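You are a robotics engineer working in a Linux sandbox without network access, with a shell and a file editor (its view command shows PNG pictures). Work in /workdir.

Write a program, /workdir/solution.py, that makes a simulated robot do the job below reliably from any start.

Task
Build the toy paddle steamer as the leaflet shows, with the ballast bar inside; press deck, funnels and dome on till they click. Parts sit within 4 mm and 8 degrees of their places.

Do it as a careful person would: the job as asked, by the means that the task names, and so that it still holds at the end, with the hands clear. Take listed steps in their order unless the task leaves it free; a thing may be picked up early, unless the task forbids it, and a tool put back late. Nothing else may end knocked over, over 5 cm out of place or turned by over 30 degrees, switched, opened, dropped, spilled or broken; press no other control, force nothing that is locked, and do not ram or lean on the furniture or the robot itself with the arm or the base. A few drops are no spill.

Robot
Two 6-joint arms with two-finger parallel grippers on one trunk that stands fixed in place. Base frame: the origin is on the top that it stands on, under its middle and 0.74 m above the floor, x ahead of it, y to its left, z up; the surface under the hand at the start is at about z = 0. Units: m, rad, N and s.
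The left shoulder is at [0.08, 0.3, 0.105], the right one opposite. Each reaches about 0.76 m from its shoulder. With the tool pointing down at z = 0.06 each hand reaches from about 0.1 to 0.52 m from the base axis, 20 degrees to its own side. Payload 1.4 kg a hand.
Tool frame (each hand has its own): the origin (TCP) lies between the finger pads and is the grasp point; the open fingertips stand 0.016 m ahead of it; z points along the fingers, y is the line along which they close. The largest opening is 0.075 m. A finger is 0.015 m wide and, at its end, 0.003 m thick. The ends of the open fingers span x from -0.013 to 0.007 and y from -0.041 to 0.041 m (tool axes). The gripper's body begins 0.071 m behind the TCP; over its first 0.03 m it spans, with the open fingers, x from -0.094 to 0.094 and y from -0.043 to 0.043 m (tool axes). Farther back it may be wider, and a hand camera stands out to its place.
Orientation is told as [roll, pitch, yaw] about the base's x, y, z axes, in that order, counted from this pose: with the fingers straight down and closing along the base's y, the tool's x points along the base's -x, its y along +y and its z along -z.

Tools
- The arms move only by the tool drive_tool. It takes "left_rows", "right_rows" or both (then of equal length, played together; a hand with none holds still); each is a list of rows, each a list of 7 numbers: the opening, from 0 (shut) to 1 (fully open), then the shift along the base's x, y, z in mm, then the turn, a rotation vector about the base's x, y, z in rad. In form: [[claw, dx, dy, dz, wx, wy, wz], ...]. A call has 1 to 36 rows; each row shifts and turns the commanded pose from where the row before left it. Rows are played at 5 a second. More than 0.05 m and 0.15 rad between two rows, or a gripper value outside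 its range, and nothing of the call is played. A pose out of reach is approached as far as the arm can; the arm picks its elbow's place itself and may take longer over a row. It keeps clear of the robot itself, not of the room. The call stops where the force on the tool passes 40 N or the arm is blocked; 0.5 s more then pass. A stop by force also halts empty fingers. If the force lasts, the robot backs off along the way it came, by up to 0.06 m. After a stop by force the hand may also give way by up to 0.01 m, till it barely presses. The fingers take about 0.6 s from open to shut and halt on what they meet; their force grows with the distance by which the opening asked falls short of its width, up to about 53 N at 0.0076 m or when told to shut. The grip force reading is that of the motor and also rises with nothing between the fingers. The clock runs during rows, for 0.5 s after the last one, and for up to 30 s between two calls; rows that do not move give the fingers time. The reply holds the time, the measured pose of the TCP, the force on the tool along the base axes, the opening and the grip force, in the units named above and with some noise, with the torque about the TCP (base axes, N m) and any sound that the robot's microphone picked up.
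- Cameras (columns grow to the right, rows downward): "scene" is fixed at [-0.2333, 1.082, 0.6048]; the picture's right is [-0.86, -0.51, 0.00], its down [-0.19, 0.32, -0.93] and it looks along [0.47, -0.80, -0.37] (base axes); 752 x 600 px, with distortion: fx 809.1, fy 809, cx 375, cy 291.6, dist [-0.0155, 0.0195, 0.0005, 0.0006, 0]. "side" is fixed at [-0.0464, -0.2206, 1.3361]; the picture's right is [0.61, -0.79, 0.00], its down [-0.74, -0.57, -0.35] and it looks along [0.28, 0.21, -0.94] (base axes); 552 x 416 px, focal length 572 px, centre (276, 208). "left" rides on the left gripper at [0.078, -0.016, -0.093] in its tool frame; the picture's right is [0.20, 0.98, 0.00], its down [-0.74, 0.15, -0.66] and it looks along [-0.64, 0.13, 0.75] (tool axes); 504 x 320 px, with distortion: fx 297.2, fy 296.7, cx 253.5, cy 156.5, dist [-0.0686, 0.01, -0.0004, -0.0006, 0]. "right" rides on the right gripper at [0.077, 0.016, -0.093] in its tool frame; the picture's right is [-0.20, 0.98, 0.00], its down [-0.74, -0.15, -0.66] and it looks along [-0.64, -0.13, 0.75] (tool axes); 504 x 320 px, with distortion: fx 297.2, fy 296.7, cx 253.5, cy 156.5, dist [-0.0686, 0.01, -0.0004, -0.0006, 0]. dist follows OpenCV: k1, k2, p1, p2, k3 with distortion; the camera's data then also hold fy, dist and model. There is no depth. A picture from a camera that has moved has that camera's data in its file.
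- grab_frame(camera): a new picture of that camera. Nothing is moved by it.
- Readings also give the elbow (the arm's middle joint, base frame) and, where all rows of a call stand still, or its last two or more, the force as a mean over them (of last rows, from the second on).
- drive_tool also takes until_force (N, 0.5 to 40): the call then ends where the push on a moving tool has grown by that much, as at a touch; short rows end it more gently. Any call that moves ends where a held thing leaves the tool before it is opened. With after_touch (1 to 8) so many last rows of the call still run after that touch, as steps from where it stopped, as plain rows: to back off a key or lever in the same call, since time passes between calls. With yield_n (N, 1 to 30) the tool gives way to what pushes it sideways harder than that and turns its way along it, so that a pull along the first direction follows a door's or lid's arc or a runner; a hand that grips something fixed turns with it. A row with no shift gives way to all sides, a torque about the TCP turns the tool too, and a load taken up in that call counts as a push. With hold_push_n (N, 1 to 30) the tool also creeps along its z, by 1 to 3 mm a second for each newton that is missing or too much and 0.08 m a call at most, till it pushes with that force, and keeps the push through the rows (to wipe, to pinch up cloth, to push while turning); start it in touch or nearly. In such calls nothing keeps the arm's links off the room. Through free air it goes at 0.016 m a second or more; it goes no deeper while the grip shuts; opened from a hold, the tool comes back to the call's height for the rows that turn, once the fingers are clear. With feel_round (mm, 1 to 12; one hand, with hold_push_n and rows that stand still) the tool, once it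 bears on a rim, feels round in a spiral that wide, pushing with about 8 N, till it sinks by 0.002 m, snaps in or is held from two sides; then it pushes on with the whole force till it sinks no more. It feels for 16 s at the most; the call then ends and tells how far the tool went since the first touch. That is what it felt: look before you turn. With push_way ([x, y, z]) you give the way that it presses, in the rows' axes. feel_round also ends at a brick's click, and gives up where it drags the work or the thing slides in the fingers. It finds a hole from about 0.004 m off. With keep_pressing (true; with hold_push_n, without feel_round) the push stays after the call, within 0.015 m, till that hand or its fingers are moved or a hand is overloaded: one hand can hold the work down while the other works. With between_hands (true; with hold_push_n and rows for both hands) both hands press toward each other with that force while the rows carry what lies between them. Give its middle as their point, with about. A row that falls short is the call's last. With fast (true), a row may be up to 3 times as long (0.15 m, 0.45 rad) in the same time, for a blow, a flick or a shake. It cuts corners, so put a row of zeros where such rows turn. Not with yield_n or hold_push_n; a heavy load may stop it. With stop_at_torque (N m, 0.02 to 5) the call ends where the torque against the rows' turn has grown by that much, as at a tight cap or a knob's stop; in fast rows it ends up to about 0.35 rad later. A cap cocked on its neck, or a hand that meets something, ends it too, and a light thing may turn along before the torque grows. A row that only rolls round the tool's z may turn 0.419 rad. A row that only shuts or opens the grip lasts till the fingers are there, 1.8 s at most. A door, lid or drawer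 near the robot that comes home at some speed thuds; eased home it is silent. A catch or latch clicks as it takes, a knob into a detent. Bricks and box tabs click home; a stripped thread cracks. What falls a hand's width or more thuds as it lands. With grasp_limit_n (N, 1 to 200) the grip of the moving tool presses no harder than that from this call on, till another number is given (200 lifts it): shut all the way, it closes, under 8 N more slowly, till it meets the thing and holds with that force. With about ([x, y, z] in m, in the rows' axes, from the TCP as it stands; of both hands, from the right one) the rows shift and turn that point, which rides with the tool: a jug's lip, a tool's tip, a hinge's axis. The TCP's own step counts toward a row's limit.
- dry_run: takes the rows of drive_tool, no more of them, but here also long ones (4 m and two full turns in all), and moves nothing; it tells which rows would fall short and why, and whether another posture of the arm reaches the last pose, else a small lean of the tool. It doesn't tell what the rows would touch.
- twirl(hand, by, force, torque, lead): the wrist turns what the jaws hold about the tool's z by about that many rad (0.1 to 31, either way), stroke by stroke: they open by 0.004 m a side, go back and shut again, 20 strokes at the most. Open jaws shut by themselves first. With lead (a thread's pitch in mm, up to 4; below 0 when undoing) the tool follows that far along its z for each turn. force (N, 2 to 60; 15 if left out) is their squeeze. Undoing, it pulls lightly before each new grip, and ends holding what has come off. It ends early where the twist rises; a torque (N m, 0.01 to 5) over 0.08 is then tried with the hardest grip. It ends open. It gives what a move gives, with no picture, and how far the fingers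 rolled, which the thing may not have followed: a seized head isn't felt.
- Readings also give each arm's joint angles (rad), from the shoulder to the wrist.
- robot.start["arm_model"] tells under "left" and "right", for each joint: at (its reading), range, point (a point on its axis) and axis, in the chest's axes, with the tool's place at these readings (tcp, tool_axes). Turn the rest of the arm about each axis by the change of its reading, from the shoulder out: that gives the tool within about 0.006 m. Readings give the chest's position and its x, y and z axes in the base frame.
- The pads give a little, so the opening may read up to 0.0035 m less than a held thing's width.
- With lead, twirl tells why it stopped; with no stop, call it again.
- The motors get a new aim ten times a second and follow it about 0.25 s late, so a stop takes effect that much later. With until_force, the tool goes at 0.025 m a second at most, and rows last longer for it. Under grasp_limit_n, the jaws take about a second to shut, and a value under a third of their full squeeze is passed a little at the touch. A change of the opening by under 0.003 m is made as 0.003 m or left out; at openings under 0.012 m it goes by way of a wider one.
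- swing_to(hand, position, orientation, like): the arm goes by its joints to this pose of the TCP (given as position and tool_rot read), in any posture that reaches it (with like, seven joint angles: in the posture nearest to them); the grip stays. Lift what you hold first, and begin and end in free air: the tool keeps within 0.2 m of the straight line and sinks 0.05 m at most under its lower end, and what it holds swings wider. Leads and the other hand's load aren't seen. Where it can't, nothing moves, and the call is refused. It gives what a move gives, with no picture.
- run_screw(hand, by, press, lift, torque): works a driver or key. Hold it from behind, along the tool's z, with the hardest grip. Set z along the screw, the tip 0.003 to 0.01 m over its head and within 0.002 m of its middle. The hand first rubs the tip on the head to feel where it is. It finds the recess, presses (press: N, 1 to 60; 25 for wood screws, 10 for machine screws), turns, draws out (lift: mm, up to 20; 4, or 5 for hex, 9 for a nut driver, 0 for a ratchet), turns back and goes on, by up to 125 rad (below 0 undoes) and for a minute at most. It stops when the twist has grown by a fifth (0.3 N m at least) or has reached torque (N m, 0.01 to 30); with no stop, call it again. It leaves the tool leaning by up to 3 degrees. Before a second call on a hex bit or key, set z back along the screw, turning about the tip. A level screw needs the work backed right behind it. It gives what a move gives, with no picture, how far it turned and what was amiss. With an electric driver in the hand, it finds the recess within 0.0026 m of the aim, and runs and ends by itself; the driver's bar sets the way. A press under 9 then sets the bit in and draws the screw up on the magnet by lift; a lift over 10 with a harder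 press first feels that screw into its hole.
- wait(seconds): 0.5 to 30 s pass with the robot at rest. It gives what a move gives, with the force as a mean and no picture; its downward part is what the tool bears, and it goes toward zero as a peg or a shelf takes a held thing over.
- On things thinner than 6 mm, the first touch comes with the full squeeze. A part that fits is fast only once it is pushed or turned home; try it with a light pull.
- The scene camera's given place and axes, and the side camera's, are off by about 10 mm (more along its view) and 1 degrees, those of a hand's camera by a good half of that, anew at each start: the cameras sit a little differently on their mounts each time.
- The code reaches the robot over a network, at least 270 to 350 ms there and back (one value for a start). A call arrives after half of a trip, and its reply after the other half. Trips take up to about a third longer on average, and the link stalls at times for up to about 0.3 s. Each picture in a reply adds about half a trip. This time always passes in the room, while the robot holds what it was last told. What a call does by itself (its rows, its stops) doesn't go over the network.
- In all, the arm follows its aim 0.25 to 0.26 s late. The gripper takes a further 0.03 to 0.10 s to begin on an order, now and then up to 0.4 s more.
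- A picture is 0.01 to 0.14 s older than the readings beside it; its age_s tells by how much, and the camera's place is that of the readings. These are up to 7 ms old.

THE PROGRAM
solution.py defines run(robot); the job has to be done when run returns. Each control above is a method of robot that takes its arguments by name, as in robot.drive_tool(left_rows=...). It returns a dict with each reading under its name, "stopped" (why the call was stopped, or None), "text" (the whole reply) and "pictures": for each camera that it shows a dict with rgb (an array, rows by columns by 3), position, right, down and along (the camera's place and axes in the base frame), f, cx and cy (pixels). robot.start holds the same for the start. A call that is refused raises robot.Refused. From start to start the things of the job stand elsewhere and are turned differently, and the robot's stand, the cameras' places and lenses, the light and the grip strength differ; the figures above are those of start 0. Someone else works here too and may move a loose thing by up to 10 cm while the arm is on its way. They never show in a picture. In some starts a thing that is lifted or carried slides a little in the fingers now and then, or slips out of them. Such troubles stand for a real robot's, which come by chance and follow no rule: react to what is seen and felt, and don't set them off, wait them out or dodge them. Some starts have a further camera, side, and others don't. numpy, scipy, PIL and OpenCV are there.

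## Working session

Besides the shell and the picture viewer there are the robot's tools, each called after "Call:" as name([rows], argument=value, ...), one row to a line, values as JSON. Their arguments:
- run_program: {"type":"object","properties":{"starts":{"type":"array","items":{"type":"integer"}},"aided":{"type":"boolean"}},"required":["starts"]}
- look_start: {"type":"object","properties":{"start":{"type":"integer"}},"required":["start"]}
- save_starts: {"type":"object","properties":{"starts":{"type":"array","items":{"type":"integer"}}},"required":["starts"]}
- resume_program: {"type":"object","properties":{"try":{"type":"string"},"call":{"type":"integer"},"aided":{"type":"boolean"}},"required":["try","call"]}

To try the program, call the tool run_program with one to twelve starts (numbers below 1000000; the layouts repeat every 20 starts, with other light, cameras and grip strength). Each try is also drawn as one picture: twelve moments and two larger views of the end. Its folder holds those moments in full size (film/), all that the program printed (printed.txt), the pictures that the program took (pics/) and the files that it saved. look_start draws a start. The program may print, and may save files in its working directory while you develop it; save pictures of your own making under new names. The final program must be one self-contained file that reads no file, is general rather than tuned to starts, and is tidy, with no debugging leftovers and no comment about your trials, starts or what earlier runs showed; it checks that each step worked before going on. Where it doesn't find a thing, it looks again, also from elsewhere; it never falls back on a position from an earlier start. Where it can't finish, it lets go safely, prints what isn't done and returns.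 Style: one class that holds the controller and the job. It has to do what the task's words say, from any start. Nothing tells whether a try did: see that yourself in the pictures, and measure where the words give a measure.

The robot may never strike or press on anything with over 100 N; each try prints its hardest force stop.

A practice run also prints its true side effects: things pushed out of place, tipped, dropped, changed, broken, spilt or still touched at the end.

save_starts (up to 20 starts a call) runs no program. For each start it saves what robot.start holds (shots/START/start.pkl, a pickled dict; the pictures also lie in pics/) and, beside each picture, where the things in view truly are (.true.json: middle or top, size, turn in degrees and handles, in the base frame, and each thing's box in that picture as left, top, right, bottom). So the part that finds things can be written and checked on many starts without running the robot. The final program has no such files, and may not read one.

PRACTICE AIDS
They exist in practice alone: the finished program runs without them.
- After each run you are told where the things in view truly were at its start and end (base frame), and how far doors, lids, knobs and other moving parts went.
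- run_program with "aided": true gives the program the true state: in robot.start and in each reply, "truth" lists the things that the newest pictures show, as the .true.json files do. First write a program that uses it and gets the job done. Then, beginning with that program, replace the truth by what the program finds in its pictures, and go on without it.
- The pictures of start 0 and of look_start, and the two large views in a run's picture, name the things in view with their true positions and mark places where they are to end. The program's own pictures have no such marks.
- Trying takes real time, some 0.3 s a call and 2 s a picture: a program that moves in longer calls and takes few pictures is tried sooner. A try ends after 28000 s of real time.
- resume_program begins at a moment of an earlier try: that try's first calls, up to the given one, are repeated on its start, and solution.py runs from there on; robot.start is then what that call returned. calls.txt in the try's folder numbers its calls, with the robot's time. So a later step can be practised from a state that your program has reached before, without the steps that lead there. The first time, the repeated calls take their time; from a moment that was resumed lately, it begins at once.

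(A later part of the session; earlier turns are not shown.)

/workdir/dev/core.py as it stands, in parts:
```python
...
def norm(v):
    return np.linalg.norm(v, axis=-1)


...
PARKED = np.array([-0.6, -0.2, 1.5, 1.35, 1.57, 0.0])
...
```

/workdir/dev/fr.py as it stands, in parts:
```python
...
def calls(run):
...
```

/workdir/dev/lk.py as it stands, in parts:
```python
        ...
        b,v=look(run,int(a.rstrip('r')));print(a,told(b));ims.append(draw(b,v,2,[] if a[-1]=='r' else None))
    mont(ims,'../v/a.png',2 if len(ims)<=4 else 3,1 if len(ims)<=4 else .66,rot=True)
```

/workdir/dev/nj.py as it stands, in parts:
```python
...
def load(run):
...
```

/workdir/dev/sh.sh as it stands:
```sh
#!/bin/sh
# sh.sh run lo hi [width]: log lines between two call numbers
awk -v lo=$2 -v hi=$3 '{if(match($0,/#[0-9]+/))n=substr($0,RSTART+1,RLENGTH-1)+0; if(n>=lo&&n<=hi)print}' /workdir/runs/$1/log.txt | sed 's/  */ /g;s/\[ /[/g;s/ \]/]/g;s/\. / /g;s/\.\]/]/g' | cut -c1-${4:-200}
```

```bash
cd /workdir/dev; sh sh.sh 021_start42 693 768 220 | grep -v "line_up\|travel" | sed 's/ | inhand.*\] off/ off/; s/turn \[[^]]*\]//' | cut -c1-170;  sh sh.sh 021_start56 458 521 220 | grep -v "line_up\|travel" | sed 's/ | inhand.*\] off/ off/; s/turn \[[^]]*\]//' | cut -c1-170
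```

```text
 look left #693 hull:0.56/0/110 wheel:0.57/1/75 !deck:0.18/0/24 lifebu:0.53/1/15 !cabin:0.36/0/17 roof:0.63/1/46 funnel:0.86/1/56
> mount front funnel #693 t=1700
 > carry right deck #693 t=1700
 > enter right 0.0125 #695 t=1713
 look right #696 deck:0.81/0/11 cabin:0.70/0/6 roof:0.79/4/170 funnel:0.95/12/109 funnel:0.81/2/111 off [-2.2 0.1 24.5] 26
 look right #702 deck:0.85/1/13 barrel:0.78/1/45 cabin:0.61/0/26 roof:0.75/1/172 funnel:0.94/7/102 funnel:0.78/2/111 off [-0 0.6 17.9] 7
 sink right 0.1186 #705x3 False left 4.2 F[-2.2 -4.5 2.5] w20.8
 look right #706 barrel:0.83/1/57 cabin:0.63/2/83 roof:0.75/2/182 funnel:0.94/6/95 funnel:0.77/2/83 off [-2.1 1.9 12.4] 12
 foot_error front funnel #706 [-1.8 1.7 0]  truth [297 36 120] y-140 t1 est-true [-1.2 -0.9 -0.5]
 look right #709 deck:0.76/1/12 barrel:0.77/2/48 cabin:0.64/0/19 roof:0.73/0/169 funnel:0.94/7/97 funnel:0.78/2/111 off [1.2 0.2 18.3] 12
 look right #711 deck:0.87/2/11 barrel:0.80/2/45 cabin:0.59/0/33 roof:0.77/0/174 funnel:0.94/6/97 funnel:0.81/2/108 off [-0.2 0.7 17.3] 9
 sink right 0.1185 #714x3 False left 4.2 F[-0.3 -3.1 3.3] w20.8
 look right #715 barrel:0.84/1/56 cabin:0.76/2/86 roof:0.74/1/182 funnel:0.95/5/93 funnel:0.77/2/84 off [-2.2 1.8 12.4] 9
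 foot_error front funnel #715 [-2 1.7 0]  truth [297 37 120] y-140 t0 est-true [-1.1 -1.4 -0.5]
 look right #717 deck:0.96/0/10 barrel:0.79/1/50 cabin:0.47/0/37 roof:0.77/1/173 funnel:0.92/5/98 funnel:0.82/2/106 off [0.4 0.5 17.2] 8
 look right #720 deck:0.76/3/12 barrel:0.73/2/46 cabin:0.54/0/29 roof:0.77/0/173 funnel:0.95/6/98 funnel:0.80/2/113 off [-0.5 0.1 18] 8
 sink right 0.1184 #723x3 False left 3.8 F[-4.7 -7.5 6.1] w20.8
 look right #724 barrel:0.85/3/65 cabin:0.76/7/86 roof:0.80/3/178 funnel:0.94/5/96 funnel:0.81/3/82 off [-1 0.5 12] 22
 foot_error front funnel #724 [-0.5 0.3 -0.3]  truth [297 37 120] y-140 t1 est-true [-2 -1.7 -0.9]
 look right #726 deck:0.80/0/10 barrel:0.83/3/55 cabin:0.64/0/32 roof:0.74/1/171 funnel:0.94/5/98 funnel:0.80/3/111 off [2 -1.1 17.5] 17
 look right #731 deck:0.79/2/12 barrel:0.75/2/43 cabin:0.58/0/28 roof:0.78/1/166 funnel:0.93/6/102 funnel:0.85/3/116 off [-0.2 0.6 18.9] 3
 sink right 0.1183 #734x3 False left 4.6 F[-3.2 -5.1 5] w20.8
 look right #735 barrel:0.83/3/71 cabin:0.82/3/84 roof:0.81/2/184 funnel:0.95/5/90 funnel:0.78/3/89 off [-0.6 0.9 12.4] 16
 foot_error front funnel #735 [-0.3 0.8 0]  truth [299 38 120] y-140 t1 est-true [-3.2 -2.2 -0.5]
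 look right #737 deck:0.84/2/10 barrel:0.82/2/46 cabin:0.53/0/26 roof:0.77/1/164 funnel:0.93/6/105 funnel:0.85/3/116 off [0.9 0.2 18.8] 3
 look right #739 deck:0.85/1/12 barrel:0.72/1/44 cabin:0.69/0/27 roof:0.76/1/163 funnel:0.95/6/98 funnel:0.84/3/115 off [0.3 -0.5 18.8] 4
 sink right 0.1182 #743x4 False left 3.6 F[-4.2 -6.2 5.1] w20.8
 look right #744 barrel:0.81/4/73 cabin:0.82/3/91 roof:0.78/2/179 funnel:0.95/5/96 funnel:0.78/3/84 off [-0.4 0.4 11.7] 17
 foot_error front funnel #744 [-0.1 0.2 -0.6]  truth [299 38 119] y-140 t1 est-true [-3.5 -1.3 -0.2]
 look right #746 deck:0.89/0/11 barrel:0.79/1/54 cabin:0.65/0/35 roof:0.79/0/166 funnel:0.93/5/95 funnel:0.84/3/115 off [1.8 -0.7 17.7] 8
 look right #751 deck:0.87/2/11 barrel:0.68/1/38 cabin:0.67/0/29 roof:0.76/0/162 funnel:0.93/6/103 funnel:0.85/3/115 off [-0.2 -1.1 19.4] 2
 sink right 0.1182 #754x3 True left -1.5 F[-0.6 -2.7 1] w20.8
 look right #755 barrel:0.80/1/93 cabin:0.68/1/159 roof:0.71/1/190 funnel:0.95/4/85 funnel:0.78/2/65 off [-0.6 -0.6 6] 28
 sink right 0.1098 #758x3 False left 2.8 F[-4 -6.4 4.6] w20.8
 look right #759 barrel:0.77/11/120 !cabin:0.78/49/222 roof:0.65/18/174 funnel:0.75/18/76 funnel:0.81/2/55 off [-1.1 1.7 2.8] 25
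 foot_error front funnel #759 [-0.5 1.6 3.1]  truth [300 40 110] y-141 t2 est-true [-2.9 -1.8 -0.1]
 > press right front funnel #759 t=1806
 !! 760 None ['heard: snap']
 drive right #760 [290.1 27.7 107.8] F[0.4 0.4 10.6] w20.8
 drive right #761 [289.1 30.2 111.8] F[-0.1 -1.4 -1.5] w20.8
 > let_go right #761 t=1816
 set_opening right 0.0308 #763 F[0 -1.4 -0.7] w31.0 g0
 glide right #764 miss [0.8 0 0.1 -0.9 -4 -2.9] F[4.8 4.5 -1.6] w31.0
 look right #765 barrel:0.78/7/154 !cabin:0.61/45/74 roof:0.62/17/139 funnel:0.83/31/79 funnel:0.82/1/90
 look right #768 hull:0.92/12/277 deck:0.48/1/39 lifebu:0.83/0/14 barrel:0.70/2/39 cabin:0.64/7/103 roof:0.85/7/147 funnel:0.95/6/129 funnel:0.95/1/127
 inspect front funnel right #768x4 None off [0.2 0.1 0.9] 6 [296.8 38.5 108] y-91 t0 truth [300 40 108] y-141 t0 est-true [-3.2 -1.5 -0]
> mount wheelhouse #768 t=1829
 > locate wheelhouse #768 t=1829
 look left #458 hull:0.79/7/312 wheel:0.76/0/24 deck:0.90/0/52 barrel:0.69/1/59 cabin:0.71/0/64 roof:0.80/0/146
> mount rear funnel #458 t=1096
 > carry right deck #458 t=1096
 > enter right 0.0125 #460 t=1108
 look right #461 deck:0.86/6/40 roof:0.85/4/170 funnel:0.64/2/124 off [-1.5 0.2 25.1] 5
 look right #467 deck:0.83/2/33 roof:0.86/5/197 funnel:0.65/2/121 off [-0 -0.2 19.4] 19
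 sink right 0.1195 #469x2 True left -5.8 F[-1.4 -3 2.3] w20.8
 look right #470 cabin:0.64/1/237 roof:0.63/16/240 funnel:0.69/11/62 off [-1.1 2.1 3.2] 31
 foot_error rear funnel #470 [-0.6 2.6 -8.9]  truth [340 178 110] y-172 t1 est-true [1.9 -1.2 0.2]
 look right #474 deck:0.77/4/38 roof:0.86/4/203 funnel:0.60/4/122 off [0.7 0.5 21.2] 23
 look right #477 deck:0.74/2/32 cabin:0.56/3/28 roof:0.81/3/197 funnel:0.62/4/121 off [-1.8 0.3 18.2] 15
 look right #480 deck:0.80/2/34 cabin:0.64/1/14 roof:0.82/3/196 funnel:0.63/8/121 off [-1.7 1.8 20.4] 27
 look right #482 deck:0.73/2/31 cabin:0.57/2/20 roof:0.87/3/197 funnel:0.70/1/110 off [-0.4 1.1 18.2] 30
 look right #485 deck:0.85/2/33 cabin:0.62/1/13 roof:0.80/1/196 funnel:0.62/7/121 off [-2.2 1.1 20.4] 30
 look right #488 deck:0.83/2/31 cabin:0.59/0/16 roof:0.83/3/199 funnel:0.60/5/119 off [-1.7 1.4 19.6] 19
 sink right 0.119 #491x3 False left 4.4 F[-1.3 -4.1 3.2] w20.8
 look right #492 deck:0.75/2/20 cabin:0.71/2/107 roof:0.67/5/246 funnel:0.54/3/96 off [-5.4 4 14] 49
 foot_error rear funnel #492 [-5.9 4.9 2]  truth [342 183 120] y-172 t2 est-true [1.7 -1.5 0.9]
 look right #494 deck:0.67/2/34 cabin:0.58/1/28 roof:0.84/3/200 funnel:0.61/4/120 off [-1.9 1.5 18.2] 20
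 look right #498 deck:0.87/3/33 cabin:0.60/0/18 roof:0.87/3/194 funnel:0.62/4/121 off [-0.3 -1 18.9] 10
 look right #500 deck:0.81/3/34 cabin:0.60/0/14 roof:0.87/2/195 funnel:0.68/5/125 off [-1.1 1 20.5] 24
 look right #505 deck:0.70/1/33 cabin:0.63/1/24 roof:0.84/2/199 funnel:0.61/4/122 off [0.2 0.3 17.8] 18
 sink right 0.119 #507x2 True left -3.3 F[-1.1 -2.5 2.9] w20.8
 look right #508 deck:0.70/0/5 cabin:0.68/2/204 roof:0.63/10/237 funnel:0.66/4/65 off [-0.7 1.4 5.9] 33
 sink right 0.11 #511x3 False left 2.9 F[-3.2 -5.8 5] w20.8
 look right #512 cabin:0.50/14/360 roof:0.68/15/235 funnel:0.71/3/60 off [-1.2 1.8 3.2] 32
 foot_error rear funnel #512 [-0.8 2.3 3.5]  truth [341 180 110] y-173 t1 est-true [0.7 -2 0.1]
 > press right rear funnel #512 t=1189
 !! 513 None ['heard: snap']
 drive right #513 [330 167.5 105.6] F[0.7 2 13.2] w20.8
 drive right #514 [333.1 167.7 112.2] F[-0.2 -0.2 -0.5] w20.8
 > let_go right #514 t=1199
 set_opening right 0.0308 #516 F[-0.1 0.9 -0.7] w30.7 g0
 glide right #517 miss [1.4 0.5 -2.2 -6.5 -0.4 -4.9] F[3.8 5.8 -1.8] w30.7
 look right #518 deck:0.54/0/6 cabin:0.70/8/200 roof:0.70/4/177 funnel:0.74/11/93
 look right #521 hull:0.83/2/368 wheel:0.65/0/26 deck:0.64/1/73 lifebu:0.79/0/38 barrel:0.79/1/13 cabin:0.54/1/55 roof:0.88/2/130 funnel:0.92/6/131
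 inspect rear funnel right #521x4 None off [0.1 0.2 1.3] 8 [340.7 177.4 108.2] y-89 t0 truth [341 179 108] y-173 t0 est-true [-0.3 -1.6 0.2]
> mount front funnel #521 t=1212
 > locate front funnel #521 t=1212
```

```bash
cd /workdir/dev; for s in 42 44 47 49 52; do grep -A1 "recognise roof" ../runs/021_start$s/log.txt | grep -B1 examine | grep -v "^--" | sed 's/  */ /g' | cut -c1-110 | head -4; done; sh sh.sh 021_start40 640 676 170 | grep -v "^ *>"
```

```text
 recognise roof #310 0.91:148t@415,-169 0.93:146t@416,-170 0.82:108t@415,-170 0.77:99t@416,-169
 examine roof #310x5 True [ 415.3 -170.4 28.1] y-90 t1 truth [ 415. -170. 30.] y-90 t0 est-true [ 0.3 -0.4 -1.
 recognise roof #373 0.94:158@412,-171 0.83:120@412,-171 0.77:101@412,-170 0.67:63@412,-169
 examine roof #373x4 True [ 412.8 -173.2 19.2] y-90 t180 truth [ 412. -172. 30.] y-90 t0 est-true [ 0.8 -1.2 -
 recognise roof #414 0.94:161t@417,-119 0.96:155t@416,-119 0.85:118t@416,-119 0.80:109t@417,-119
 examine roof #414x5 True [ 416.8 -119.7 28.7] y-90 t1 truth [ 415. -120. 30.] y-90 t0 est-true [ 1.8 0.3 -1.3
 recognise roof #476 0.85:130@416,-120 0.76:94@416,-120 0.65:56@416,-118 0.57:22@416,-118
 examine roof #476x4 True [ 417.1 -121.2 19.4] y-90 t180 truth [ 415. -121. 30.] y-90 t0 est-true [ 2.1 -0.2 -
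 recognise roof #378 0.90:152t@466,-171 0.91:146t@465,-169 0.82:114t@465,-169 0.76:98t@466,-171
 examine roof #378x5 True [ 466.1 -171. 28. ] y-90 t1 truth [ 465. -170. 30.] y-90 t0 est-true [ 1.1 -1. -2. ]
 recognise roof #443 0.91:141@463,-170 0.83:108@463,-170 0.59:28@466,-172 0.55:11@467,-182
 examine roof #443x4 True [ 463.6 -170.8 19.3] y-90 t180 truth [ 463. -172. 30.] y-90 t0 est-true [ 0.6 1.2 -1
 recognise roof #397 0.91:152t@466,-169 0.94:151t@467,-170 0.83:116t@466,-171 0.79:104t@466,-169
 examine roof #397x5 True [ 466.1 -170.1 28.8] y-90 t1 truth [ 465. -170. 30.] y-90 t0 est-true [ 1.1 -0.1 -1.
 recognise roof #460 0.92:145@465,-172 0.82:113@465,-172 0.73:79@466,-170 0.64:46@466,-170
 examine roof #460x4 True [ 465.9 -173.5 19.3] y-90 t180 truth [ 465. -173. 30.] y-91 t0 est-true [ 0.9 -0.5 -
 recognise roof #327 0.92:163t@415,-172 0.92:154t@415,-171 0.84:120t@415,-171 0.78:108t@415,-172
 examine roof #327x5 True [ 415.2 -172.7 28.1] y-90 t1 truth [ 415. -170. 30.] y-90 t0 est-true [ 0.2 -2.7 -1.
 recognise roof #390 0.94:188@413,-171 0.86:153@413,-170 0.74:101@414,-169 0.63:52@415,-168
 examine roof #390x4 True [ 414.5 -171.2 19.3] y-89 t180 truth [ 413. -170. 30.] y-89 t0 est-true [ 1.5 -1.2 -
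 line_up left #645x8 miss [-1.6 -1.5 -4.4 -29.2 -11.8 8.3]
 look left #646 hull:0.94/0/135 deck:0.75/1/20 lifebu:0.65/1/38 barrel:0.89/0/25 roof:0.75/1/94 funnel:0.68/2/135 funnel:0.84/1/96 | inhand [0 0.2 0.8] [1.4 5.6 2.1] off 
 sink left 0.1222 #649x3 False left 11.5 F[0.2 -1.7 10.4] w20.7
 look left #650 hull:0.89/11/97 deck:0.82/1/24 barrel:0.84/0/17 !cabin:0.08/0/15 roof:0.66/2/101 funnel:0.70/3/136 funnel:0.78/1/68 | inhand [-0.1 0.2 0.9] [1.7 0.1 2.5] 
 foot_error rear funnel #650 [24.5 3 14.1] turn [-87.9 -299.5 95.1] truth [346 106 131] y66 t18 est-true [-0.6 0.9 -1.5]
 EXC line_up left 0.002 RuntimeError('something is in the way of the left hand')
 set_opening left 0 #659 F[-3.9 0.6 28] w20.7 g53
 look right #663 !hull:0.06/1/223 !wheel:0.11/0/19 !deck:0.02/2/59 !barrel:0.02/0/57 !cabin:0.02/0/19 !roof:0.03/0/102
 look right #665 
 look right #667 !hull:0.00/0/105 !deck:0.00/0/12 !barrel:0.01/0/39 !cabin:0.05/0/13 !roof:0.01/0/56
 look right #670 !hull:0.03/0/168 !deck:0.02/0/14 !barrel:0.01/0/47 !cabin:0.03/1/22 !roof:0.02/0/38
 look right #672 !hull:0.01/0/114 !deck:0.00/0/9
 look right #674 !hull:0.01/0/33
 recognise boat #675 0.16:-142t@326,79 [3s]
 find_boat #675 False [341.2 85.4 37.2] y-89 t0 truth [314 107 37] y-108 t0 est-true [27.2 -21.6 0.2] [4s]
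 EXC check_boat RuntimeError('the boat is nowhere to be seen')
 set_opening left 0 #676 F[1.8 0.1 -1.7] w20.7 g53
```

```bash
cd /workdir/dev; export OMP_NUM_THREADS=1; sed -i "s/mont(ims,'..\/v\/a.png',2 if len(ims)<=4 else 3,1 if len(ims)<=4 else .66,rot=True)/mont(ims,'..\/v\/a.png',2 if len(ims)<=4 else 3,float(os.environ.get('S',.5)),rot=True)/" lk.py; python lk.py 021_start40 650 663 667 670 >/dev/null; python nj.py 021_start40 650 662 | cut -c1-200; sh sh.sh 021_start50 146 158 150
```

```text
651 l r8 lead0 [  -8   12   -8   15  119   -1] max [ -38  -74   52   -9   98  -38] moved [ -10  -39   61  -70  -35  -36] end [ -27  -35   -9   61  133   -2] d -7.1 3.0 2.9
652 l r8 lead0 [ -27  -35   -9   61  133   -2] max [ -37  -42   20    1  101    1] moved [  -5  -16   35  -62  -37   13] end [ -32  -26  -15   62  138  -13] d -0.7 1.1 2.3
653 l r8 lead0 [ -32  -26  -15   62  138  -13] max [ -40   -3   16    1  106    1] moved [ -14    3   21  -37  -49   13] end [ -26   -6   -5   37  156  -12] d 2.8 3.9 2.9
654 l r8 lead0 [ -26   -6   -5   37  156  -12] max [ -33   22   16    1  117    0] moved [ -10   13   25  -51  -44   21] end [ -23    9   -9   51  161  -21] d 2.3 3.2 -1.5
655 l r9 lead0 [ -23    9   -9   51  161  -21] max [ -28  -38   16   -1  121    1] moved [  -6  -19   31  -70  -33   47] end [ -22  -18  -15   70  154  -47] d 0.5 2.2 4.0
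656 l r9 lead0 [ -22  -18  -15   70  154  -47] max [   0   -3   19   -1  130    1] moved [  15   -5   39 -123  -66   86] end [ -16    2  -20  123  196  -87] d -0.6 -2.6 4.4
657 l r11 lead0 [ -16    2  -20  123  196  -87] max [ -37   20   34   61  140  -43] moved [ -17  -30   74 -218  -42  167] end [ -21   50  -40  218  182 -166] d 1.3 6.2 2.0
658 l r11 lead0 [ -21   50  -40  218  182 -166] max [ -10   36   41  110  145  -84] moved [   8  -37   91 -329   -3  274] end [  -8   62  -50  327  148 -273] d -0.2 -2.2 -0.7
659 l r2 lead0 [  -8   62  -50  327  148 -273] max [  -8   62  -50  327  148 -273] moved [   0   -1    4  -16   -0   11] end [  -8   63  -54  343  148 -284] d -0.1 0.0 -0.0
660 l r28 lead0 [  -8   63  -54  343  148 -284] max [-618 -457 -921 1289 1562 -1883] moved [-616 -425 -889 1289 1540 -1847] end [  -1  -31  -32   -1   22  -36] d -63.1 314.4 98.4
661 r r3 lead0 [   4  -12  -12    5  -14  -15] max [  19   20   24  -25  -13  -15] moved [   7    7    7   -6   -1   -4] end [  12   13   17  -19  -12  -11] d 2.5 0.6 -3.3
662 r r22 lead0 [  12   13   17  -19  -12  -11] max [1487  624 -466  123  -23 -1239] moved [1480  602 -438  103  -23 -1230] end [   8   22  -29   20    0   -9] d 69.2 431.1 -59.4
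 look left #146 hull:0.91/7/592 bar:0.95/5/81
 inspect ballast bar left #146x4 None off [-1.1 0.2 -1.3] 33 [344.3 137.8 21.6] y-90 t2 truth [342 140 23] y-90 t0 est-true [2.3 -2.2 -1.4]
> mount paddle wheel #146 t=410
 > locate paddle wheel #146 t=410
 look left paddle wheel #148 hull:0.87/17/370
 look left paddle wheel #150 hull:0.90/4/377 bar:0.88/1/27 cabin:0.89/13/186
 recognise paddle wheel #150 0.75:57t@271,327 0.34:-26t@266,314 0.38:-36t@276,318
 examine paddle wheel #150x4 True [269.8 328.3 35.8] y90 t90 truth [270 329 36] y-90 t11 est-true [-0.2 -0.7 -0.2] [2s]
 plan paddle wheel #150 left cost 0.89 w52 tilt 0 stop None
 > pick_up paddle wheel #150 t=418
 look left #152 hull:0.84/7/297 bar:0.91/1/39 wheel:0.85/4/125
 glide left #153 miss [0.2 -0.5 -0.5 1 1.9 -1.1] F[3.1 1.1 1.3] w74.9
 glide left #154 miss [-1.1 -0.2 -0.2 0.2 3.1 -1.6] F[-0.1 0.2 3.1] w74.9
 look left #155 hull:0.86/2/231 bar:0.87/0/23 wheel:0.75/1/136
 line_up left 0.001 #156 miss [-0.2 -0.2 0.3 3.5 9.7 -1.8]
 set_opening left 0 #157 F[-1.7 1.1 -0.2] w51.2 g51
 glide left #158 miss [-0.1 1.1 -0.7 -1.1 0 5.5] F[0.3 -0.7 -3.9] w51.2
 > carry left hull #158 t=438
```

View /workdir/v/a.png

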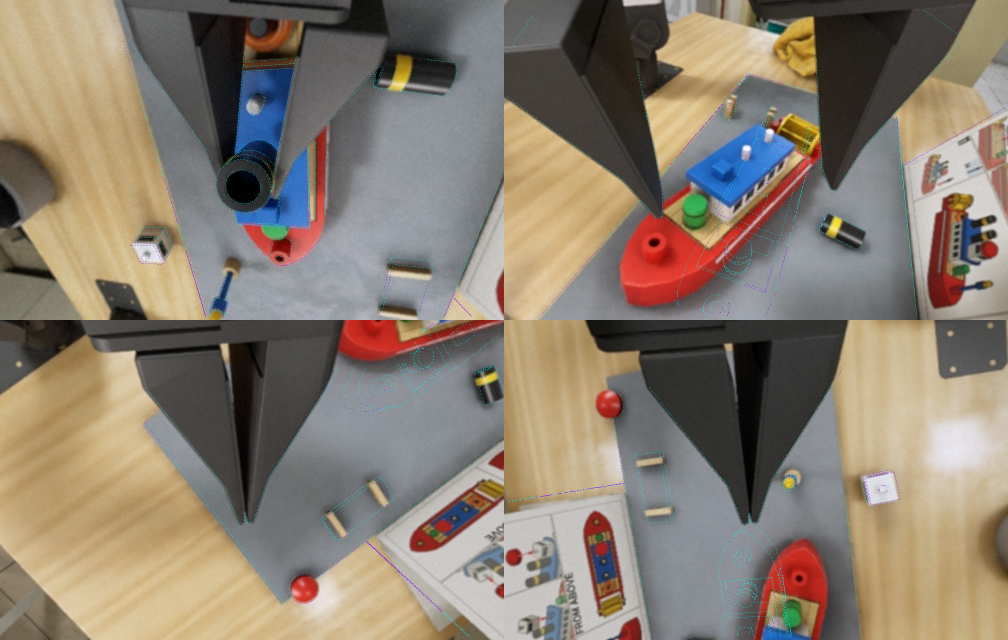

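```bash
cd /workdir/dev; export OMP_NUM_THREADS=1; cat > o5.py <<'E'
from nj import *
run=sys.argv[1]
print([(c[0],c[2]['hand']) for c in pickle.load(open(f'/workdir/runs/{run}/calls.pkl','rb')) if c[1]=='swing_to'])
f=lambda v:'['+' '.join('%4.0f'%x for x in v*1000)+']'
for c in load(run):
    if c['h']==sys.argv[2] and int(sys.argv[3])<=c['n']<=int(sys.argv[4]) and (norm(c['q1']-PARKED)<0.1 or len(sys.argv)>5):print(c['n'],f(c['C'][-1]-c['q1']),f(c['q1']),c['r'][c['h']+'_force'],c['r'][c['h']+'_moment'])
E
python o5.py 021_start40 left 0 600;  python o5.py 021_start40 left 583 650 1 | awk 'NR%4==1'
```

```text
[(63, 'left'), (427, 'right'), (841, 'left')]
1 [  -3    2   13  -18   10   -8] [-604 -219 1502 1352 1572   -5] [1.4, -1.5, 4.2] [-0.1, 0.0, 0.02]
9 [  -2   14  -31  -10  -12   22] [-606 -202 1512 1344 1571   -9] [-2.6, -3.2, -5.1] [0.04, 0.15, -0.05]
23 [  -6  -19  -15  -17   15   16] [-602 -198 1496 1351 1567   -3] [-0.5, -1.3, -2.5] [-0.09, 0.04, -0.08]
42 [  11  -11  -20  -20   22  -13] [-604 -207 1500 1353 1560   -0] [-0.6, 1.4, -2.8] [-0.16, 0.03, 0.01]
62 [  -2  -41   38  -48    5  -10] [-604 -208 1528 1327 1564  -14] [-1.2, -2.6, -4.5] [0.04, -0.04, -0.08]
67 [   5  -12  -17  -21   18   -7] [-613 -206 1498 1354 1564   -6] [0.3, 0.4, -3.8] [-0.13, 0.01, 0.04]
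73 [  -7  -14  -15  -20   18   15] [-601 -204 1496 1354 1564   -2] [0.7, -0.4, -2.9] [-0.1, 0.06, -0.08]
220 [ -15    1  -20  -16  -28  -27] [-592 -219 1501 1349 1586   14] [0.6, -0.5, -0.4] [-0.03, 0.12, 0.1]
343 [   7  -10   17  -19   -8  -10] [-615 -210 1499 1352 1566   -3] [2.8, 1.9, 5.0] [-0.03, 0.09, 0.11]
359 [  11   12    5  -12   11   14] [-604 -200 1511 1345 1570   -2] [-1.3, 1.2, 2.9] [-0.1, 0.08, -0.11]
370 [   6   -8   10  -19   19  -11] [-613 -210 1506 1353 1562   -2] [2.5, 0.2, 4.2] [-0.13, 0.02, 0.05]
373 [  14    9  -22  -20   14   15] [-606 -197 1503 1353 1567   -2] [-3.7, -0.4, -5.4] [-0.08, 0.06, -0.06]
395 [   5  -14  -18  -19   12  -18] [-598 -204 1499 1352 1569    5] [-0.7, 0.8, -2.3] [-0.13, 0.03, 0.01]
424 [   1   -6  -21  -17   13  -17] [-608 -182 1502 1350 1569    4] [0.0, -2.9, -1.4] [0.02, 0.02, 0.08]
430 [   1  -22  -38  -32   24  -29] [-609 -195 1519 1366 1557   16] [1.2, 0.1, -1.4] [-0.13, 0.02, 0.09]
436 [  -1  -26  -35  -31   27   -2] [-607 -192 1516 1365 1554   15] [0.5, -0.6, -3.4] [-0.12, 0.05, -0.1]
458 [   8  -25  -36  -31   25  -27] [-600 -193 1517 1364 1557   14] [-0.9, 0.4, -4.1] [-0.09, -0.02, 0.07]
469 [   5  -26    4  -40   28  -27] [-613 -191 1512 1374 1553   14] [2.7, 0.6, 4.4] [-0.14, 0.03, 0.03]
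472 [  13  -26  -30  -33   25  -25] [-606 -192 1511 1367 1556   12] [0.1, 1.4, -2.6] [-0.13, 0.0, 0.0]
494 [  10  -31  -37   -3   24  -37] [-603 -187 1518 1368 1557   24] [-0.5, 0.6, -4.4] [-0.02, -0.11, -0.01]
[(63, 'left'), (427, 'right'), (841, 'left')]
589 [  -3   25   -4  -17  -57  -55] [ -79  431 1718  952  945 -1506] [-2.0, 4.9, 7.7] [0.0, -0.07, 0.13]
593 [ -15   -0   -2    5  -66  -67] [ -60  427 1719  916  956 -1495] [3.3, 2.9, 4.7] [0.02, 0.22, 0.03]
597 [ -16    1   -3   38  -29  -57] [ -44  423 1720  923  984 -1493] [1.8, 1.4, 3.6] [-0.11, 0.04, 0.02]
602 [  -9  -34  -52   48   65  -14] [  43  294 1952 1136  587 1251] [0.5, -1.4, -1.7] [-0.12, 0.09, 0.06]
606 [  -6  -44  -72   57   69    1] [  43  278 1960 1130  602 1252] [-0.6, -0.9, -2.8] [-0.09, -0.07, 0.03]
611 [  -5  -42  -70   60   69    2] [  43  271 1957 1124  607 1264] [1.1, 1.4, -3.8] [-0.15, -0.12, -0.02]
615 [  -3  -37  -67   65   66   -0] [  44  266 1955 1118  610 1263] [-0.4, -0.4, -2.8] [-0.1, -0.08, 0.01]
620 [  -3   -4  -68   74   67   -0] [  47  270 1957 1109  613 1267] [-4.2, -0.7, -0.1] [-0.12, -0.07, 0.03]
624 [   2  -41  -65   69   66    1] [  46  269 1954 1113  614 1266] [1.2, -0.1, -2.4] [-0.08, -0.08, 0.02]
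629 [  -1   -6  -69   71   63    3] [  46  272 1957 1111  617 1268] [-5.0, -2.0, -0.5] [-0.13, -0.06, 0.01]
633 [  -1   -5  -69   73   63   -1] [  49  271 1957 1109  617 1270] [-5.3, -1.8, -1.8] [-0.08, -0.09, -0.03]
638 [  -1   -7  -67   64   62    5] [  45  272 1956 1116  617 1268] [-6.5, -1.9, -0.7] [-0.11, -0.14, 0.01]
642 [   1  -44  -66   66   61    0] [  44  271 1954 1117  617 1268] [0.6, -0.2, -2.9] [-0.07, -0.03, 0.05]
647 [   6    8  -33   27   73    0] [  44  299 1988 1086  541 1273] [-0.9, 3.3, 7.0] [0.2, -0.02, -0.03]
```

```bash
cd /workdir/dev; sh sh.sh 021_start46 191 219 230 | grep "plan\|inhand\|EXC"; sh sh.sh 021_start49 140 164 200 | grep "examine\|EXC\|#146"; sh sh.sh 021_start41 223 259 230 | grep "plan\|inhand\|EXC"; sh sh.sh 021_start41 403 450 230 | grep "plan\|inhand\|EXC\|sink"; sh sh.sh 021_start41 54 131 180 | grep "plan\|EXC\|inspect\|foot_err"; sh sh.sh 021_start56 54 133 180 | grep "plan\|EXC\|inspect\|foot_err"
```

```text
 plan deck #191 left cost 0.41 w8 tilt 20 stop None
 look left #205 hull:0.58/1/158 !deck:0.05/3/149 funnel:0.79/1/45 | inhand [-0 0 0] [-0 0 0] off [-2.2 -0.9 22.1] 16
 EXC edge_in left RuntimeError('the deck has shifted in the fingers')
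 look left #219 hull:0.68/1/99 !deck:0.12/8/165 funnel:0.82/3/46 | inhand [0 -0 -0] [0 -0 -0] off [-1.4 0.9 24.8] 6
 EXC edge_in left RuntimeError('the deck has shifted in the fingers')
 examine deck #144x4 True [438.2 256.5 39.6] y81 t0 truth [438 258 40] y81 t0 est-true [0.2 -1.5 -0.4] [3s]
 look left #146 !deck:0.22/2/278 cabin:0.90/0/75
 EXC pick_up deck RuntimeError('the deck is not where it was')
> recover #146 t=366
 > clear_off #146 t=366
 examine deck #164x5 False unknown [5s]
 plan lifebuoy #227 left cost 9.45 w33 tilt 38 stop None
 look left #245 !hull:0.36/3/109 wheel:0.67/1/93 !deck:0.28/2/163 lifebu:0.88/7/33 | inhand [-5.9 0 4] [-0.5 39.9 0.7] off [8.6 -0 33.8] 45
 EXC enter left 0.019 RuntimeError('the lifebuoy has shifted in the fingers')
 look left #259 !hull:0.40/3/109 wheel:0.62/1/90 !deck:0.29/1/121 lifebu:0.90/2/32 | inhand [-0.2 0 0.1] [-1.8 4.7 2.4] off [-1.2 2.5 34.4] 19
 EXC enter left 0.019 RuntimeError('the boat is not where it was')
 plan cabin #408 left cost 0.22 w46 tilt 1 stop None
 look left #420 hull:0.94/2/149 deck:0.79/1/19 cabin:0.87/19/291 | inhand [0.2 0.1 3.2] [-5.6 -16.1 1.3] off [0.6 1 64.4] 22
 look left #425 hull:0.97/1/147 deck:0.71/2/22 cabin:0.86/1/278 | inhand [-0.1 0.1 0.4] [-3 -2 0.7] off [-0.1 0.2 53.4] 17
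 look left #427 hull:0.96/1/141 deck:0.70/1/21 cabin:0.85/1/286 | inhand [-0.1 0.1 0.4] [-2 -2.1 0.7] off [-0.2 0.1 53.4] 16
 sink left 0.1187 #429x2 True left -3.6 F[-2 2.4 -0.7] w45.2
 look left #430 hull:0.94/2/144 deck:0.95/0/11 cabin:0.83/3/250 | inhand [-0.3 0.1 6.8] [-4.8 -30.6 2.6] off [0.2 0.4 35.8] 28
 look left #433 hull:0.97/2/146 deck:0.69/1/17 cabin:0.83/1/246 | inhand [-0 0.1 0.1] [-2.8 1.1 -0.9] off [0.1 0.5 46.6] 41
 EXC enter left 0.0495 RuntimeError('the cabin has shifted in the fingers')
 look left #447 hull:0.94/1/136 deck:0.77/1/16 cabin:0.87/0/244 | inhand [-0 0.1 0.1] [-1.7 -1.1 -0.6] off [0.7 0.7 66] 9
 look left #449 hull:0.95/1/133 deck:0.67/1/16 cabin:0.86/0/246 | inhand [-0 0 0.1] [-1.9 -1.1 -0.4] off [0.9 0.2 55.2] 9
 plan ballast bar #58 left cost 0.71 w20 tilt 0 stop None
 foot_error ballast bar #82 [-4.4 -0.2 6.4] turn [210 -63.6 -0.7] truth [293 142 27] y90 t13 est-true [1.5 -4.4 -1.7]
 foot_error ballast bar #84 [-5.6 -0.6 -0] turn [9.4 -4.1 -10.5] truth [294 141 24] y90 t1 est-true [1.4 -3.3 -1.4]
 inspect ballast bar left #91x4 None off [-4.6 -0.6 -1.9] 13 [295.2 136.8 21] y-90 t1 truth [294 141 23] y90 t0 est-true [1.2 -4.2 -2]
 plan ballast bar #96 left cost 1.58 w20 tilt 3 stop None
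 foot_error ballast bar #121 [-3.4 -1.6 7.5] turn [208.5 -62.8 4.5] truth [291 144 26] y90 t12 est-true [1.3 -6.7 0.5]
 foot_error ballast bar #124 [-4.3 -0.2 0.6] turn [21.3 -6.2 -14.4] truth [292 144 23] y89 t1 est-true [2.7 -6.4 0]
 inspect ballast bar left #131x4 None off [-2.5 -0.1 -1.4] 11 [293.7 136.4 21.4] y-90 t1 truth [292 144 23] y89 t0 est-true [1.7 -7.6 -1.6]
 plan ballast bar #58 left cost 0.71 w20 tilt 0 stop None
 foot_error ballast bar #84 [-2.6 -0.5 7] turn [213 -73.3 3.4] truth [343 140 27] y-90 t13 est-true [-0.3 -2.5 -1.4]
 foot_error ballast bar #86 [-5.5 -0.6 -0.2] turn [5.4 -10.1 -4.7] truth [343 140 24] y-90 t0 est-true [0.9 -0.4 -1.7]
 inspect ballast bar left #93x4 None off [-4 -0.3 -1.9] 13 [344 138.5 20.9] y-90 t1 truth [343 140 23] y-90 t0 est-true [1 -1.5 -2.1]
 plan ballast bar #98 left cost 1.49 w20 tilt 2 stop None
 foot_error ballast bar #123 [-3.2 -2.1 5.5] turn [211.1 -70.2 4.9] truth [340 144 26] y-89 t12 est-true [0.3 -5.2 -1.8]
 foot_error ballast bar #126 [-4.7 -0 -1] turn [7.8 1.1 -19.3] truth [341 143 24] y-90 t2 est-true [-0.1 -2 -2.3]
 inspect ballast bar left #133x4 None off [-3.2 0 -1.9] 19 [340.3 140.5 20.9] y-89 t1 truth [341 143 23] y-89 t0 est-true [-0.7 -2.5 -2.1]
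```

```bash
cd /workdir/dev; export OMP_NUM_THREADS=1; python - <<'E'
import pickle
for r,m in ((41,91),(41,131),(56,93),(56,133)):
    S=pickle.load(open(f'../runs/021_start{r}/snap/look_{m}.pkl','rb'))
    print(m,[(t['name'][4:],t['centre'],t['yaw']) for t in S['truth'] if t['name'] in('toy hull','ballast bar')])
E
S=.66 python lk.py 021_start46 205 205r 021_start41 259 259r 91 91r
```

```text
91 [('ast bar', [0.294, 0.141, 0.023], 90.0), ('hull', [0.295, 0.135, 0.037], -90.0)]
131 [('ast bar', [0.292, 0.144, 0.023], 89.0), ('hull', [0.292, 0.137, 0.037], -90.0)]
93 [('ast bar', [0.343, 0.14, 0.023], -90.0), ('hull', [0.344, 0.134, 0.037], -90.0)]
133 [('ast bar', [0.341, 0.143, 0.023], -89.0), ('hull', [0.341, 0.138, 0.037], -89.0)]
205 hull:0.58/1/158 !deck:0.05/3/149 funnel:0.79/1/45
205r hull:0.58/1/158 !deck:0.05/3/149 funnel:0.79/1/45
259 !hull:0.40/3/109 wheel:0.62/1/90 !deck:0.29/1/121 lifebu:0.90/2/32
259r !hull:0.40/3/109 wheel:0.62/1/90 !deck:0.29/1/121 lifebu:0.90/2/32
91 hull:0.83/10/373 bar:0.94/3/57
91r hull:0.83/10/373 bar:0.94/3/57
```

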